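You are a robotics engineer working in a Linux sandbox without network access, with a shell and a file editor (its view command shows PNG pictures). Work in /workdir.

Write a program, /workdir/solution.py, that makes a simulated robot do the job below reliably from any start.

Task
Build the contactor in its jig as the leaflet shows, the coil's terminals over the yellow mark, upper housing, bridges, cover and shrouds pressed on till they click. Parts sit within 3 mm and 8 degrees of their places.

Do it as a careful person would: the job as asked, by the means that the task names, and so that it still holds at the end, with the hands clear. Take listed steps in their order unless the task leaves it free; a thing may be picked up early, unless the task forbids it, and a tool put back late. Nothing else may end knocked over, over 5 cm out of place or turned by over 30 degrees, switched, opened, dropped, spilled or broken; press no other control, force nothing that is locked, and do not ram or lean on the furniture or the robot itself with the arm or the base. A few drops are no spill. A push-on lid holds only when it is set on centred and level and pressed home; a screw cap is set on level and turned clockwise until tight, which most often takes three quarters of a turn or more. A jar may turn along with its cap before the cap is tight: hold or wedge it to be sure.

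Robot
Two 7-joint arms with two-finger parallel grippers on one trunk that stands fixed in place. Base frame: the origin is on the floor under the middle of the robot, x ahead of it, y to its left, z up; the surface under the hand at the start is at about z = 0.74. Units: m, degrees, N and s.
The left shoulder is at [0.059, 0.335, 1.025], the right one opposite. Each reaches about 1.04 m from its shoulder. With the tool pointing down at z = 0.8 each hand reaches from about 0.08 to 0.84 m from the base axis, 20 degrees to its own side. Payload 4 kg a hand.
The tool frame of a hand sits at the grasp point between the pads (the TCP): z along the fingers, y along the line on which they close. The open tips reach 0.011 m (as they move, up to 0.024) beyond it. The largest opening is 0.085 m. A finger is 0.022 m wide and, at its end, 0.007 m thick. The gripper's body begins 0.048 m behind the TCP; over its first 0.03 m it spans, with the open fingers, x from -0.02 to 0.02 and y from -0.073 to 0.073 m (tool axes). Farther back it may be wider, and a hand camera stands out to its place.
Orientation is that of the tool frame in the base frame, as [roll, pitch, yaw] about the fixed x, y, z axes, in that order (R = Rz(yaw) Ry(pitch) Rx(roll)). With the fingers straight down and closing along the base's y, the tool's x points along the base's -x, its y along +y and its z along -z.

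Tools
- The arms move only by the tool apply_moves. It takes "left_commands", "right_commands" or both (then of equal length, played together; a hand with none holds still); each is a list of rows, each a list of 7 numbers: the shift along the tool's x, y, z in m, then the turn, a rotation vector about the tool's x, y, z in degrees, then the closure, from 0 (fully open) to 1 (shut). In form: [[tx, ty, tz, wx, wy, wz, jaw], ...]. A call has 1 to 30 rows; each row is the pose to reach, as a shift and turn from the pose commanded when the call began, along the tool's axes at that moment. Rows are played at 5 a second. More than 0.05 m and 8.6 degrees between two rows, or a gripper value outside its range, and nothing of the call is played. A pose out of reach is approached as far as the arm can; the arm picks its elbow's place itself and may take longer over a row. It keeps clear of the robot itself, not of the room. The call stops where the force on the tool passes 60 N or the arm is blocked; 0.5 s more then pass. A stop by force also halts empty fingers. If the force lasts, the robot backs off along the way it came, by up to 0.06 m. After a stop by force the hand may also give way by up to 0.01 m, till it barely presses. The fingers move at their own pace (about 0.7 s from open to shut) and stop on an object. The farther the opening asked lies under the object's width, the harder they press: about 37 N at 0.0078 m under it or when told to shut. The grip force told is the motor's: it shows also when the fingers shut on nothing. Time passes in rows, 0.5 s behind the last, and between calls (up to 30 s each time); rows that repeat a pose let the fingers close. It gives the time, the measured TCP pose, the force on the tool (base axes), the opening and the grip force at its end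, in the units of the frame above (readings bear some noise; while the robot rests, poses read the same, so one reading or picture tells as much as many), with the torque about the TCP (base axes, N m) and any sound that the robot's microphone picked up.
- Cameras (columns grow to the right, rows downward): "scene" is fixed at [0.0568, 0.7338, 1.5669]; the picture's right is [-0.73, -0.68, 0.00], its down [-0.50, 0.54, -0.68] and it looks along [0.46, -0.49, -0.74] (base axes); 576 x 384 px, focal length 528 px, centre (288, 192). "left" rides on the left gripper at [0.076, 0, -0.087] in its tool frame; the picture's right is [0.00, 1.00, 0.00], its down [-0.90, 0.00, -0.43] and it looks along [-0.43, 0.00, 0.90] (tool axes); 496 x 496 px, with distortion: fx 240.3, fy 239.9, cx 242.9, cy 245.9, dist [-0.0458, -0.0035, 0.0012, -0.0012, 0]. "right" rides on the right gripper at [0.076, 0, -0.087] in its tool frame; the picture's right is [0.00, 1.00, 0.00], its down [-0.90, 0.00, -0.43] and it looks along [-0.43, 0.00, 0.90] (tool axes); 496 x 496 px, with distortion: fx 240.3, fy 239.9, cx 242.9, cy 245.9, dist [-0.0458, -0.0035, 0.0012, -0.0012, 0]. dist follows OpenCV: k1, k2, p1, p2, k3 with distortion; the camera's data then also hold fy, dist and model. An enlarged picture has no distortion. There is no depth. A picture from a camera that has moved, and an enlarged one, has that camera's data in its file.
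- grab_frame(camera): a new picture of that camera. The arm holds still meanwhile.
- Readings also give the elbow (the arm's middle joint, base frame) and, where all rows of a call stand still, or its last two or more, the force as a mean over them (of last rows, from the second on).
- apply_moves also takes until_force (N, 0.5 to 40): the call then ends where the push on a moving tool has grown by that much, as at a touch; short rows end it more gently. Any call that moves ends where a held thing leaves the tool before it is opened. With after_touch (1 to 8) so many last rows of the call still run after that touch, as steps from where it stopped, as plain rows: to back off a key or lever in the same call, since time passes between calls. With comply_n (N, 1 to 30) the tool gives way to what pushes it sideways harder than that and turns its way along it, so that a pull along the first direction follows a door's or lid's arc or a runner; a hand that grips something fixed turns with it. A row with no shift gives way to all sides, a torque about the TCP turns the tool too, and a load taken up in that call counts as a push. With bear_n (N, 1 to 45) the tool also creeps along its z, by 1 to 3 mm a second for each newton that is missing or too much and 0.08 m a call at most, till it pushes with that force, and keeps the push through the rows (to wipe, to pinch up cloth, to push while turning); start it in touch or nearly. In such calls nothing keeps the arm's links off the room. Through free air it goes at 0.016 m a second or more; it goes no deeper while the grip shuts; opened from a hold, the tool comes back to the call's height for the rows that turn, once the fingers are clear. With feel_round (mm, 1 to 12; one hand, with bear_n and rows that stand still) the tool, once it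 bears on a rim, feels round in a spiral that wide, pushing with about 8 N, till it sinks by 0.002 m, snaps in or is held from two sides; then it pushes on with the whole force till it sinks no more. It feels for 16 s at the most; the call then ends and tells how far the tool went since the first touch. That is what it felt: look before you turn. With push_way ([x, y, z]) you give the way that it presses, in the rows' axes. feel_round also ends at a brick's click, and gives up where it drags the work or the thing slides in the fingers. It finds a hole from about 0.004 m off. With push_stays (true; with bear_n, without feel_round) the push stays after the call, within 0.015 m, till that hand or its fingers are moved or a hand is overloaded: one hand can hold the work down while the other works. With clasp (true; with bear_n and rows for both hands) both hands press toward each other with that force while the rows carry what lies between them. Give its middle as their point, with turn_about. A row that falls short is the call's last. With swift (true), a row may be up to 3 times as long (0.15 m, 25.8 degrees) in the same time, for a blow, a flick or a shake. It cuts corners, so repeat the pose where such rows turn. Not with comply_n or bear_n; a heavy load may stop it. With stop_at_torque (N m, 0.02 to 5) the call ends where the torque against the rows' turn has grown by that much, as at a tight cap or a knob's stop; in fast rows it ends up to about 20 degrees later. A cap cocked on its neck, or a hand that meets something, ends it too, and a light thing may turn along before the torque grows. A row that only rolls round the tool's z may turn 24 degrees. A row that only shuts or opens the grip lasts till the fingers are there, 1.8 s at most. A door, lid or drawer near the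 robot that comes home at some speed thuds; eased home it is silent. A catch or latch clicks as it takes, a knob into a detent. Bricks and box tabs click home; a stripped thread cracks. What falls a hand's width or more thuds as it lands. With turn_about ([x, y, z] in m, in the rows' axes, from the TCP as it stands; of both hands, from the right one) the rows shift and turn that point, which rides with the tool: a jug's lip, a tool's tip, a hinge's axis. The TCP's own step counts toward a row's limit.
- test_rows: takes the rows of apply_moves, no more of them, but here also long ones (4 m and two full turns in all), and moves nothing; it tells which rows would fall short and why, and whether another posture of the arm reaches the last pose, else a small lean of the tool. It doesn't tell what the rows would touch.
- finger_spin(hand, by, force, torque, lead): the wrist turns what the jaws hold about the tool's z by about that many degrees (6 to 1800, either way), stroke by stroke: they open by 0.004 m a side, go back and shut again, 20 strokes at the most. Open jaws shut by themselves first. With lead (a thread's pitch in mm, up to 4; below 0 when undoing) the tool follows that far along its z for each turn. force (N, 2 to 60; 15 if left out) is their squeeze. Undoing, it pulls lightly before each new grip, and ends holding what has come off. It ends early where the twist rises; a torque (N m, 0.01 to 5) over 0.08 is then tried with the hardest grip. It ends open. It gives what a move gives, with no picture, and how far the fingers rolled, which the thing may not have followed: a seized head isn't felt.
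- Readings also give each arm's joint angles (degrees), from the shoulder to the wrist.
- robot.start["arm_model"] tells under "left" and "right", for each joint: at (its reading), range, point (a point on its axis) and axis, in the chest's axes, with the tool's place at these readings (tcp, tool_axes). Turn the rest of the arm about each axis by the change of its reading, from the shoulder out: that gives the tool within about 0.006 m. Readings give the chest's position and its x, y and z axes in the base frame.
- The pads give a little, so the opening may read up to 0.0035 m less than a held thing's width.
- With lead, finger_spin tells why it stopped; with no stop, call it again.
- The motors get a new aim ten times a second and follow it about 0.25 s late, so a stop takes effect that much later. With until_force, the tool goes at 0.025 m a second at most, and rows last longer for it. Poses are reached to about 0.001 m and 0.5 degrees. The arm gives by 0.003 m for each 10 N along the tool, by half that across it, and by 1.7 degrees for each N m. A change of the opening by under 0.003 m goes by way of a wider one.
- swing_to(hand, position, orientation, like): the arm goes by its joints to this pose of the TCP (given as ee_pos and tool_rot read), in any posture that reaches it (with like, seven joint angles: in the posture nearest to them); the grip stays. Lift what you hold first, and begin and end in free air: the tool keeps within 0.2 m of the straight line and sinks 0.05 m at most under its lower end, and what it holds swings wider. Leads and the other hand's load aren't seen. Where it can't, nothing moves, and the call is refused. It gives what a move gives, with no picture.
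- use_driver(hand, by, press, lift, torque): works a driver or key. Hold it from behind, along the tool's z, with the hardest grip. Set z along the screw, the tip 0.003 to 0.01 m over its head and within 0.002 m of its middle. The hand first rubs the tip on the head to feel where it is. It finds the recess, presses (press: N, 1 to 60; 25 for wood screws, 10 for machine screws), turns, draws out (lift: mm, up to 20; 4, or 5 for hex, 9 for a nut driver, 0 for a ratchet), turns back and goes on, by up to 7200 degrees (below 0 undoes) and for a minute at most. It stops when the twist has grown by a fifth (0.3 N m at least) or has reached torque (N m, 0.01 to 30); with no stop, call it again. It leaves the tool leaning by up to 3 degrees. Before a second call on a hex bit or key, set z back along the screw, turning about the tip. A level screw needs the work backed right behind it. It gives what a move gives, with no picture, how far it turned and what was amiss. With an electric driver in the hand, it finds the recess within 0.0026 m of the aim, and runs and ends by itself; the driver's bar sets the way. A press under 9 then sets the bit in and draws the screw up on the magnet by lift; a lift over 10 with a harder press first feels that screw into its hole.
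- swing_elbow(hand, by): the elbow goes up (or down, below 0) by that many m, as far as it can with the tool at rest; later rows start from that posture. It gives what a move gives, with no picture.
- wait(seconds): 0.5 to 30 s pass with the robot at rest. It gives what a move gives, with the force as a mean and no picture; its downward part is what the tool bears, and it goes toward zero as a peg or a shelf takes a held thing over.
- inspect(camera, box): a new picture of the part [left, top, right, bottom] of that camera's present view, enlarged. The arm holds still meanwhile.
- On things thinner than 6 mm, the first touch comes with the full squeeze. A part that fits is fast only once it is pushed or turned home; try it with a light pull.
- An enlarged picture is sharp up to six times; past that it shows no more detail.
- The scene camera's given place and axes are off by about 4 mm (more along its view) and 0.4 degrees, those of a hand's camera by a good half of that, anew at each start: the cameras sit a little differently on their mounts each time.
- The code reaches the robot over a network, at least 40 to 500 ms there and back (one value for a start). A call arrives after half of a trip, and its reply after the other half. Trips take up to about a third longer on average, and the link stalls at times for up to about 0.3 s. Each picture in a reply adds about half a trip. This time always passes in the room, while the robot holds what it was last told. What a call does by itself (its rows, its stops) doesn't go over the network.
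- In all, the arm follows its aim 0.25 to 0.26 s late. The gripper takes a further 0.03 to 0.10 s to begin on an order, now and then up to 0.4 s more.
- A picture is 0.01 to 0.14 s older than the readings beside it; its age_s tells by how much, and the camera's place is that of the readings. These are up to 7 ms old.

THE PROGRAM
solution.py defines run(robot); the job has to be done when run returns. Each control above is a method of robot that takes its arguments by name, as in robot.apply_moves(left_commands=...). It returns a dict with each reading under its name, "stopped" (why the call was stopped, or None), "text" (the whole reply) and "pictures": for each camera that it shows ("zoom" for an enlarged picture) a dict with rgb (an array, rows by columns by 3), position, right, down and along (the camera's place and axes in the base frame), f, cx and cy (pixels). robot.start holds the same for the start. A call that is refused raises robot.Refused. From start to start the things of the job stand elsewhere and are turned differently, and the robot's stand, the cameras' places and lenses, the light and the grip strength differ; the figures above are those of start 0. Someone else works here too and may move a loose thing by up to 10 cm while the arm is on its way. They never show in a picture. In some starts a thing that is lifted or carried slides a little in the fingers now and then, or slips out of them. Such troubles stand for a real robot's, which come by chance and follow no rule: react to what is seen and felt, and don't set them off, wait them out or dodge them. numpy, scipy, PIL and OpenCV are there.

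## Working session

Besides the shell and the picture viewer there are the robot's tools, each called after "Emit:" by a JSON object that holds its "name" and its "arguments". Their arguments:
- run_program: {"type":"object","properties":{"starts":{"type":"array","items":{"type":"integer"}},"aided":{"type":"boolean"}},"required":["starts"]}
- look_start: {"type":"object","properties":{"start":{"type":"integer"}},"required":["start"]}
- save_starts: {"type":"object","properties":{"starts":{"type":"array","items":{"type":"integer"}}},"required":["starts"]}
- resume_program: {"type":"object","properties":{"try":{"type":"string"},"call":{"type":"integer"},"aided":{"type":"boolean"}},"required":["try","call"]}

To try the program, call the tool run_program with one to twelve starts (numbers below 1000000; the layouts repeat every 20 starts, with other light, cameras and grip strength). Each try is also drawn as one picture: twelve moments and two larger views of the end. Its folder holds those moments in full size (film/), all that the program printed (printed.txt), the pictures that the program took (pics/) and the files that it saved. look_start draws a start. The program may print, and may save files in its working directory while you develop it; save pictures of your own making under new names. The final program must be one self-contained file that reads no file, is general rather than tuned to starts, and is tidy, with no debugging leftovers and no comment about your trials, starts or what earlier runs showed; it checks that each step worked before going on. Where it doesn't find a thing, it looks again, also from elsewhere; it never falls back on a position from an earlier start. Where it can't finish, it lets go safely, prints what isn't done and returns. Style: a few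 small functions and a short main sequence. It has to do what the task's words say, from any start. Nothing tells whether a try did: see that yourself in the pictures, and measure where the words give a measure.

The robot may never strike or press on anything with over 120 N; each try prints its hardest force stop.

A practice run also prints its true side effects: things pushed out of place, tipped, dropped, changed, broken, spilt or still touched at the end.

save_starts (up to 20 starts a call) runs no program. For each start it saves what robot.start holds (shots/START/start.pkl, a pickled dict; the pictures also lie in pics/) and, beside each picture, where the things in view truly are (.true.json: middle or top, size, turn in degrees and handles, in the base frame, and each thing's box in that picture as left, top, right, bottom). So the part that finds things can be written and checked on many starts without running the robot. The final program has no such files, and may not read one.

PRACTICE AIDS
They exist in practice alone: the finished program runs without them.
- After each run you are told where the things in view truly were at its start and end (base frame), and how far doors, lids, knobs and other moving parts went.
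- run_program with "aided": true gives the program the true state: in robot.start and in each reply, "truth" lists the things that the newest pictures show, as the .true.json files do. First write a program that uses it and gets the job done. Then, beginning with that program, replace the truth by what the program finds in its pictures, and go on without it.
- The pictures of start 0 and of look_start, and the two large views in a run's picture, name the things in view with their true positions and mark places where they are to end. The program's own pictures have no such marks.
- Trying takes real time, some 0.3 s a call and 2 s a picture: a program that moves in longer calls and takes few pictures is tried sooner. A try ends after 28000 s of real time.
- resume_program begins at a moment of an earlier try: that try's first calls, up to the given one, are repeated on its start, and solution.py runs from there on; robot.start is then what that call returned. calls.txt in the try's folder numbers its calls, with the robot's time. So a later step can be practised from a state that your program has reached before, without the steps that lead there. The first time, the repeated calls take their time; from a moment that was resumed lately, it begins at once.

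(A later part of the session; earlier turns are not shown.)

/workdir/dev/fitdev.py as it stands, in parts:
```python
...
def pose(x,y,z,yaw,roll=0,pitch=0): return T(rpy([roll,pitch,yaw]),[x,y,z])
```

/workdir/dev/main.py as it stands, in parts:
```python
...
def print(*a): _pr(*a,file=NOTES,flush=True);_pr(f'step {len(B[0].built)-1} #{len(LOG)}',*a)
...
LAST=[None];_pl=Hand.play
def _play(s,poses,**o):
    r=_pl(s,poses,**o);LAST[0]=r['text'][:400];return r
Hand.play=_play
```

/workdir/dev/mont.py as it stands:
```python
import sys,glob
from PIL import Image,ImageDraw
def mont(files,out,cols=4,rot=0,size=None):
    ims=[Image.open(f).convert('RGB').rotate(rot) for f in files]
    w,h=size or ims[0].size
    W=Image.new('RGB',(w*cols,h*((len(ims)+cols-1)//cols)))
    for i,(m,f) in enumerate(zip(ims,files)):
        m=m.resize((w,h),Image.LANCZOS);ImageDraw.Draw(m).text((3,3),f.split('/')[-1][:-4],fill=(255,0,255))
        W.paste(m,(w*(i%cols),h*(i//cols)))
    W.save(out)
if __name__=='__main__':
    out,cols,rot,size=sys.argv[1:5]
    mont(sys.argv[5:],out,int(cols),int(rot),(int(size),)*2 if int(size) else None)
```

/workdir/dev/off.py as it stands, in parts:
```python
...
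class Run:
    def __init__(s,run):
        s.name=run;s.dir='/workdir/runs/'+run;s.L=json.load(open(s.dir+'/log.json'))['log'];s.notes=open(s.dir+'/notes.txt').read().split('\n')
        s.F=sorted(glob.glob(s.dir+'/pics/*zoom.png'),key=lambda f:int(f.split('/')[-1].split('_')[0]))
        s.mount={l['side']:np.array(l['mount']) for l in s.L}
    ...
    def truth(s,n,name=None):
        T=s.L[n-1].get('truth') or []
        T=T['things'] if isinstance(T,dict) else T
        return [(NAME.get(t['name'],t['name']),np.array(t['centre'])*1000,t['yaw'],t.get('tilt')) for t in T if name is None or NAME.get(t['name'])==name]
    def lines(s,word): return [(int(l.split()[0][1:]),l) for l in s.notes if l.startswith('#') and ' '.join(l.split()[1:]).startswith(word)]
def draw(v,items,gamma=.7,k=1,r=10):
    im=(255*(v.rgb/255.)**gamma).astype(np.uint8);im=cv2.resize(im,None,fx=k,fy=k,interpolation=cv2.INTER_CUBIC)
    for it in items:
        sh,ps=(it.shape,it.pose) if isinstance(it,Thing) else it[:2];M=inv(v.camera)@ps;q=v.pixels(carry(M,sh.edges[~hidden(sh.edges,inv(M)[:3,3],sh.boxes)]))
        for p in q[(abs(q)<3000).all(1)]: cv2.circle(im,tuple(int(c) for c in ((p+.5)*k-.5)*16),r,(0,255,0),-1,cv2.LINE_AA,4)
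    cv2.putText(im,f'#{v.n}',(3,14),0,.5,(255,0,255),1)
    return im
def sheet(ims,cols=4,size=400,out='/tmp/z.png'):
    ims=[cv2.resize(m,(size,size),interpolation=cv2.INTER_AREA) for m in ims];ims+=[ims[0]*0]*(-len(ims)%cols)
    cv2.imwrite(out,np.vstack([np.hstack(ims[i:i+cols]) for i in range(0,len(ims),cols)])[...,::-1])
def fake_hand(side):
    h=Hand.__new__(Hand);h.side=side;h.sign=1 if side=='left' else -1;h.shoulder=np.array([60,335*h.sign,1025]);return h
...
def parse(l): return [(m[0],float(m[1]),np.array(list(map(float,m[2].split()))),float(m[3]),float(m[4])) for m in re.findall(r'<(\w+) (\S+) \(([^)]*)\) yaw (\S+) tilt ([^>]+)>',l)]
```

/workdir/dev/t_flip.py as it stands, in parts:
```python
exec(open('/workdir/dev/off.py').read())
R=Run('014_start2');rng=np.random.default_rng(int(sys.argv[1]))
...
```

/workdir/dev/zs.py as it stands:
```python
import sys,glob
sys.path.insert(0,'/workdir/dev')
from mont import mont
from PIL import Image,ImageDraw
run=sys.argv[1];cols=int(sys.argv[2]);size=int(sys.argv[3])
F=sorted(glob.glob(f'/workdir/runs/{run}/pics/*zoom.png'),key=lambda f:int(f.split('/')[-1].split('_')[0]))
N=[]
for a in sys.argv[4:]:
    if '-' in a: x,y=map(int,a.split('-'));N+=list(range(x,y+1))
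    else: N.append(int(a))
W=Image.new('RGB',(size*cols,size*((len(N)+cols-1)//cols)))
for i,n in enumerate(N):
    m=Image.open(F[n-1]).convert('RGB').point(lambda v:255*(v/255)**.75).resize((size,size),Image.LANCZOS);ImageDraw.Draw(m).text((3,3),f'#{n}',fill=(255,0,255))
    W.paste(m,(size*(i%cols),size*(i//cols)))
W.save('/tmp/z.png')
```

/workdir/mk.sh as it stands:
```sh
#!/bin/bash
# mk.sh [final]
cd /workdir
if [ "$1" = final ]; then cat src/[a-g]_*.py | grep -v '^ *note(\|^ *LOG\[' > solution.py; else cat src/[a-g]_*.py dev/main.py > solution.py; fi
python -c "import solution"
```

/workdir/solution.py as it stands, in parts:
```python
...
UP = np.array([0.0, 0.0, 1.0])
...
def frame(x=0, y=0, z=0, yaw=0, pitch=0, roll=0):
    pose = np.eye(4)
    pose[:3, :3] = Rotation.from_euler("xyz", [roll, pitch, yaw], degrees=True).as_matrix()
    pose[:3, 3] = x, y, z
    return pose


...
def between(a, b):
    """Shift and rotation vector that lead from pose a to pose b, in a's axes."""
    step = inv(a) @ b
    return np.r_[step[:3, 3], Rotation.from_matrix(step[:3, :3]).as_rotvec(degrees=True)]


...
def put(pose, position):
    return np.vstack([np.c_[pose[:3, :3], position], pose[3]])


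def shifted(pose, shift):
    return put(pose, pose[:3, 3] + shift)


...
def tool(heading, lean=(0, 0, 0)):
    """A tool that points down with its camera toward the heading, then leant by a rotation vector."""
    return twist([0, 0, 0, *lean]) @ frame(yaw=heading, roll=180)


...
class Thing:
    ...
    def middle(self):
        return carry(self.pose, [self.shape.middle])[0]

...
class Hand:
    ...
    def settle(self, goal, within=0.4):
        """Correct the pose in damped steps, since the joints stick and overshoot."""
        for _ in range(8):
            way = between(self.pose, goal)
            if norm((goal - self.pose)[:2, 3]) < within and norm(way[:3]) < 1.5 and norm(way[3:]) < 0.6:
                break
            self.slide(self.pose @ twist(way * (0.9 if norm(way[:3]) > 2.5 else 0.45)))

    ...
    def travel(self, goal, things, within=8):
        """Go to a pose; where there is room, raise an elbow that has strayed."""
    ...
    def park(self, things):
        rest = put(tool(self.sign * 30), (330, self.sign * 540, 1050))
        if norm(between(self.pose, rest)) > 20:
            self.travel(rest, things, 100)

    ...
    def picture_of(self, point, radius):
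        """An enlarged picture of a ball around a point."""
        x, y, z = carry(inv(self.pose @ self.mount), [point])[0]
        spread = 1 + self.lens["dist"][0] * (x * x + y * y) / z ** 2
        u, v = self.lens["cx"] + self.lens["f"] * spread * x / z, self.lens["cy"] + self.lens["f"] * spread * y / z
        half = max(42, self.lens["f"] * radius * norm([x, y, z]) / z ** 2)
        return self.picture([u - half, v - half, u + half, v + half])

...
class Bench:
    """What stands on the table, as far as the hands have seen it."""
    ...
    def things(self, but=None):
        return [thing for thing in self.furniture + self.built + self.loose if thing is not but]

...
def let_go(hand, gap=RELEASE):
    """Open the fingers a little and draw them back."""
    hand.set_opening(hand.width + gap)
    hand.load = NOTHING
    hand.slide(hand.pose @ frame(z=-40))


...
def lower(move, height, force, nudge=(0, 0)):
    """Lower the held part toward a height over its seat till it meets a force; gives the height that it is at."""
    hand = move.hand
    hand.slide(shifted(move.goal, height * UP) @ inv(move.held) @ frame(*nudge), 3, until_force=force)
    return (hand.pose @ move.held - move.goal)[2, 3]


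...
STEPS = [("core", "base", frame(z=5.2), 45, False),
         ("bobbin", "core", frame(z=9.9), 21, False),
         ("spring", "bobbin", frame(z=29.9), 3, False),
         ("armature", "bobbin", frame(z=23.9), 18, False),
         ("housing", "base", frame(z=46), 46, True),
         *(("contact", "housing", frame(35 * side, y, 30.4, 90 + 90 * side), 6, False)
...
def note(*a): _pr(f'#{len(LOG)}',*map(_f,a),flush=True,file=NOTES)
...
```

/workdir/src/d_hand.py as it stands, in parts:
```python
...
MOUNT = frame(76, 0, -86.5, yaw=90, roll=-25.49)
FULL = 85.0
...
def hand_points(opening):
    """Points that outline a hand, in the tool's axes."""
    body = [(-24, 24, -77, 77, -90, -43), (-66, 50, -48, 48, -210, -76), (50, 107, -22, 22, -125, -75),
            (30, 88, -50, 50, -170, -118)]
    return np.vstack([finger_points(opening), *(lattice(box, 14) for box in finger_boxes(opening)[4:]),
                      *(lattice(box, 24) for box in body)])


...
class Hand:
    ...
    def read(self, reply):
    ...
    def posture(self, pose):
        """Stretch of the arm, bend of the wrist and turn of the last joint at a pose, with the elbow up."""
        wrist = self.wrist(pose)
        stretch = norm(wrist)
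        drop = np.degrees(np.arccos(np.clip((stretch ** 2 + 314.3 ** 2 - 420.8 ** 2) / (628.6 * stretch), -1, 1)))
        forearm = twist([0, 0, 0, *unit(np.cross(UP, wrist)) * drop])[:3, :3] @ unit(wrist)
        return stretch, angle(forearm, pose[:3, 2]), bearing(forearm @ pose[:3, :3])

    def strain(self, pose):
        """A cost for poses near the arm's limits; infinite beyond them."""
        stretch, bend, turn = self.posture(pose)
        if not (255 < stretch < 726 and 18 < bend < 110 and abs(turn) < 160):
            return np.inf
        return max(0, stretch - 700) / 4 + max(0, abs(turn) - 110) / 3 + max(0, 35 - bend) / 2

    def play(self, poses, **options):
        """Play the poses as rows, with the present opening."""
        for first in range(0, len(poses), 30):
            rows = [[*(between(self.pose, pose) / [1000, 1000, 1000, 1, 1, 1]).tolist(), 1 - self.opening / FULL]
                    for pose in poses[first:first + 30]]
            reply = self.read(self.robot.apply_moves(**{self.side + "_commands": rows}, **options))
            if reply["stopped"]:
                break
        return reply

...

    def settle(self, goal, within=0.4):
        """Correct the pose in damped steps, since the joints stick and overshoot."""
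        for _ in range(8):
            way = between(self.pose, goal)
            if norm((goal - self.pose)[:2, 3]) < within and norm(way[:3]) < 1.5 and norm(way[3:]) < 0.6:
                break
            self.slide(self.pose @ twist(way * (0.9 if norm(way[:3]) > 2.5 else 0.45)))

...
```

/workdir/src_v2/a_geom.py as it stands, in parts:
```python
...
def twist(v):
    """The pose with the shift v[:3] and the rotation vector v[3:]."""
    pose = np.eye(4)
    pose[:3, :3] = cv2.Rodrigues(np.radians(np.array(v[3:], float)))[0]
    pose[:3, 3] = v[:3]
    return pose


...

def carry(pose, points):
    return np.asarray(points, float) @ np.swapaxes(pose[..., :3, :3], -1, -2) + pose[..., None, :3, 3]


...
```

View /tmp/z.png

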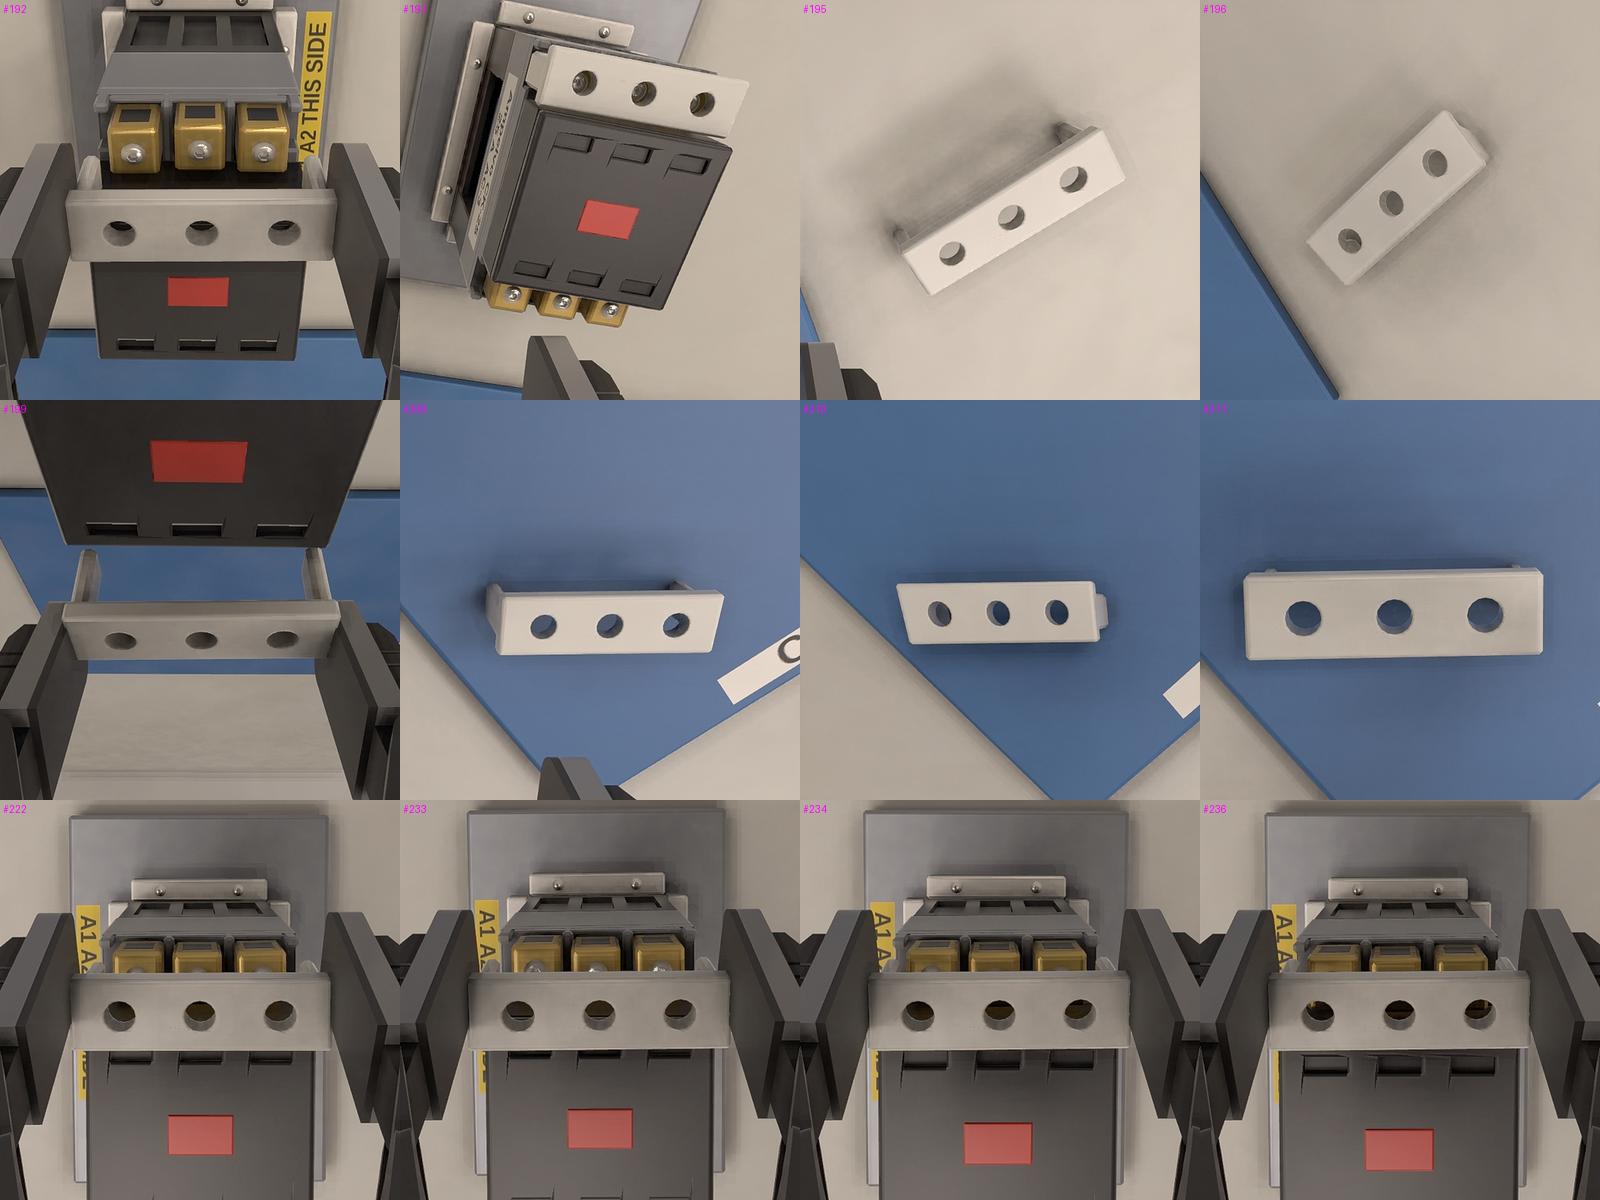

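```bash
cd /workdir; ./mk.sh; cat >> solution.py <<'E'
STEPS[:]=[STEPS[4],STEPS[14],STEPS[16]]
_ins=insert
def insert(bench,move,depth,clicks):
    if move.grasp.name!='shroud': return _ins(bench,move,depth,clicks)
    hand=move.hand;R=bench.robot
    hand.travel(shifted(move.goal,(depth+12)*UP)@inv(move.held),bench.things())
    other=[h for h in bench.hands if h is not hand][0]
    p=move.goal[:3,3]+[-28,0,15]
    T=tool(0,(0,-62,0));other.travel(put(T,p+[-130,15,25]),bench.things(),100)
    def pics():
        other.picture_of(p,45);hand.picture_of(move.goal[:3,3]+15*UP,45)
    pics()
    hand.settle(shifted(move.goal,(depth+2)*UP)@inv(move.held),0.3)
    h=lower(move,-4,5);note('down',between(move.goal,hand.pose@move.held),hand.force);pics()
    for f in (10,16,24):
        if 'snap' in hand.heard[-5:] and h<3: break
        h=lower(move,-f,f);note('press',f,between(move.goal,hand.pose@move.held),hand.force);pics()
    let_go(hand);pics();other.park(bench.things());return True
_pl0=plan
def plan(hand,part,goals,lean,things):
    m=_pl0(hand,part,goals,lean,things)
    if m: note('tool in goal',np.round((inv(B[0].built[-1].pose)@m.goal@m.hold)[:3,2:].T,2))
    return m
_sn=seat_on
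def seat_on(bench,name,place):
    s=_sn(bench,name,place)
    if place[0,3]!=0 and s[1,3]<bench.built[0].pose[1,3]: s=_sn(bench,name,frame(yaw=180)@place)
    return s
_ts=Bench.take_stock
def ts(s,t):
    _ts(s,t);sh=[p for p in s.loose if p.name=='shroud']
    for p in sh: p.failures=int(p.middle[1]>0)
Bench.take_stock=ts
E
```

```text
(no output)
```

Emit:
{"name": "run_program", "arguments": {"starts": [12], "aided": true}}

```text
start 12: the program ran to its end; ended at 278 s after 143 calls; force stops 0; side effects: none; picture: runs/018_start12/film.png
truly, at the start (base frame, m): magnet core middle [0.532, 0.503, 0.763], turned -124.0 degrees; blue bobbin middle [0.439, 0.438, 0.756], turned -9.0 degrees; return spring middle [0.418, 0.121, 0.746], turned -109.0 degrees; red armature middle [0.517, 0.065, 0.766], turned -81.0 degrees; fixed contact middle [0.486, 0.217, 0.747], turned -154.0 degrees; fixed contact middle [0.578, -0.195, 0.755], turned -54.0 degrees; fixed contact middle [0.594, -0.244, 0.755], turned 33.0 degrees; fixed contact middle [0.48, -0.126, 0.755], turned -62.0 degrees; fixed contact middle [0.455, -0.07, 0.751], turned -14.0 degrees; fixed contact middle [0.741, -0.222, 0.755], turned -65.0 degrees; upper housing middle [0.732, 0.342, 0.768], turned -29.0 degrees; contact bridge middle [0.686, 0.003, 0.751], turned -98.0 degrees; contact bridge middle [0.686, -0.189, 0.755], turned 142.0 degrees; contact bridge middle [0.694, -0.251, 0.755], turned 157.0 degrees; arc cover middle [0.606, 0.401, 0.759], turned 3.0 degrees; terminal shroud middle [0.519, -0.313, 0.751], turned 16.0 degrees
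truly, at the end (base frame, m): magnet core middle [0.532, 0.503, 0.763], turned -124.0 degrees; blue bobbin middle [0.439, 0.438, 0.756], turned -9.0 degrees; return spring middle [0.418, 0.121, 0.746], turned -109.0 degrees; red armature middle [0.517, 0.065, 0.766], turned -81.0 degrees; fixed contact middle [0.486, 0.217, 0.747], turned -154.0 degrees; fixed contact middle [0.578, -0.195, 0.755], turned -54.0 degrees; fixed contact middle [0.594, -0.244, 0.755], turned 33.0 degrees; fixed contact middle [0.48, -0.126, 0.755], turned -62.0 degrees; fixed contact middle [0.455, -0.07, 0.751], turned -14.0 degrees; fixed contact middle [0.741, -0.222, 0.755], turned -65.0 degrees; upper housing middle [0.64, 0.125, 0.817], turned 90.0 degrees; contact bridge middle [0.686, 0.003, 0.751], turned -98.0 degrees; contact bridge middle [0.686, -0.189, 0.755], turned 142.0 degrees; contact bridge middle [0.694, -0.251, 0.755], turned 157.0 degrees; arc cover middle [0.64, 0.125, 0.843], turned 90.0 degrees; terminal shroud middle [0.566, -0.059, 0.759], turned 80.0 degrees
step 2 #48 Stopped: row 1 steps farther than a row can; nothing moved
step 2 #48 Stopped: row 1 steps farther than a row can; nothing moved
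step 2 #48 Not fitted: shroud
```

```bash
cd /workdir; awk '/== 2 /{p=1} p' runs/018_start12/notes.txt | cut -c1-200
```

```text
#44 == 2 shroud 210.00
#44 host housing 0.46 [-0.1 -0.1 -0.  -0.   0.  -0.1]
#46 close <shroud 0.75 (517.1 -313.9 749.2) yaw 15.8 tilt 8.7> <shroud 0.56 (519.2 -313.4 751.4) yaw -164.4 tilt 0.0>
#46 tool in goal [[ -0.5   0.   -0.9]  [-38.5  -0.1  23.7]]
#46 plan True (right 25.37 55.80 [[-12.9   0.   13.5]] 30.00 0.00)
#47 last look 0.56 0.19
#47 picked 56.00 55.80 [-0.2 -0.7  0.3] [ 0.9 -0.3 -0.2 -0.1 -0.1  0.3]
Stopped: row 1 steps farther than a row can; nothing moved
#48 set down [ 0.   0.3  0.3 -0.   0.   0.1] [-0.3  0.   0.9]
Stopped: row 1 steps farther than a row can; nothing moved
Not fitted: shroud
#48 real 482.93 cpu 57.91
```

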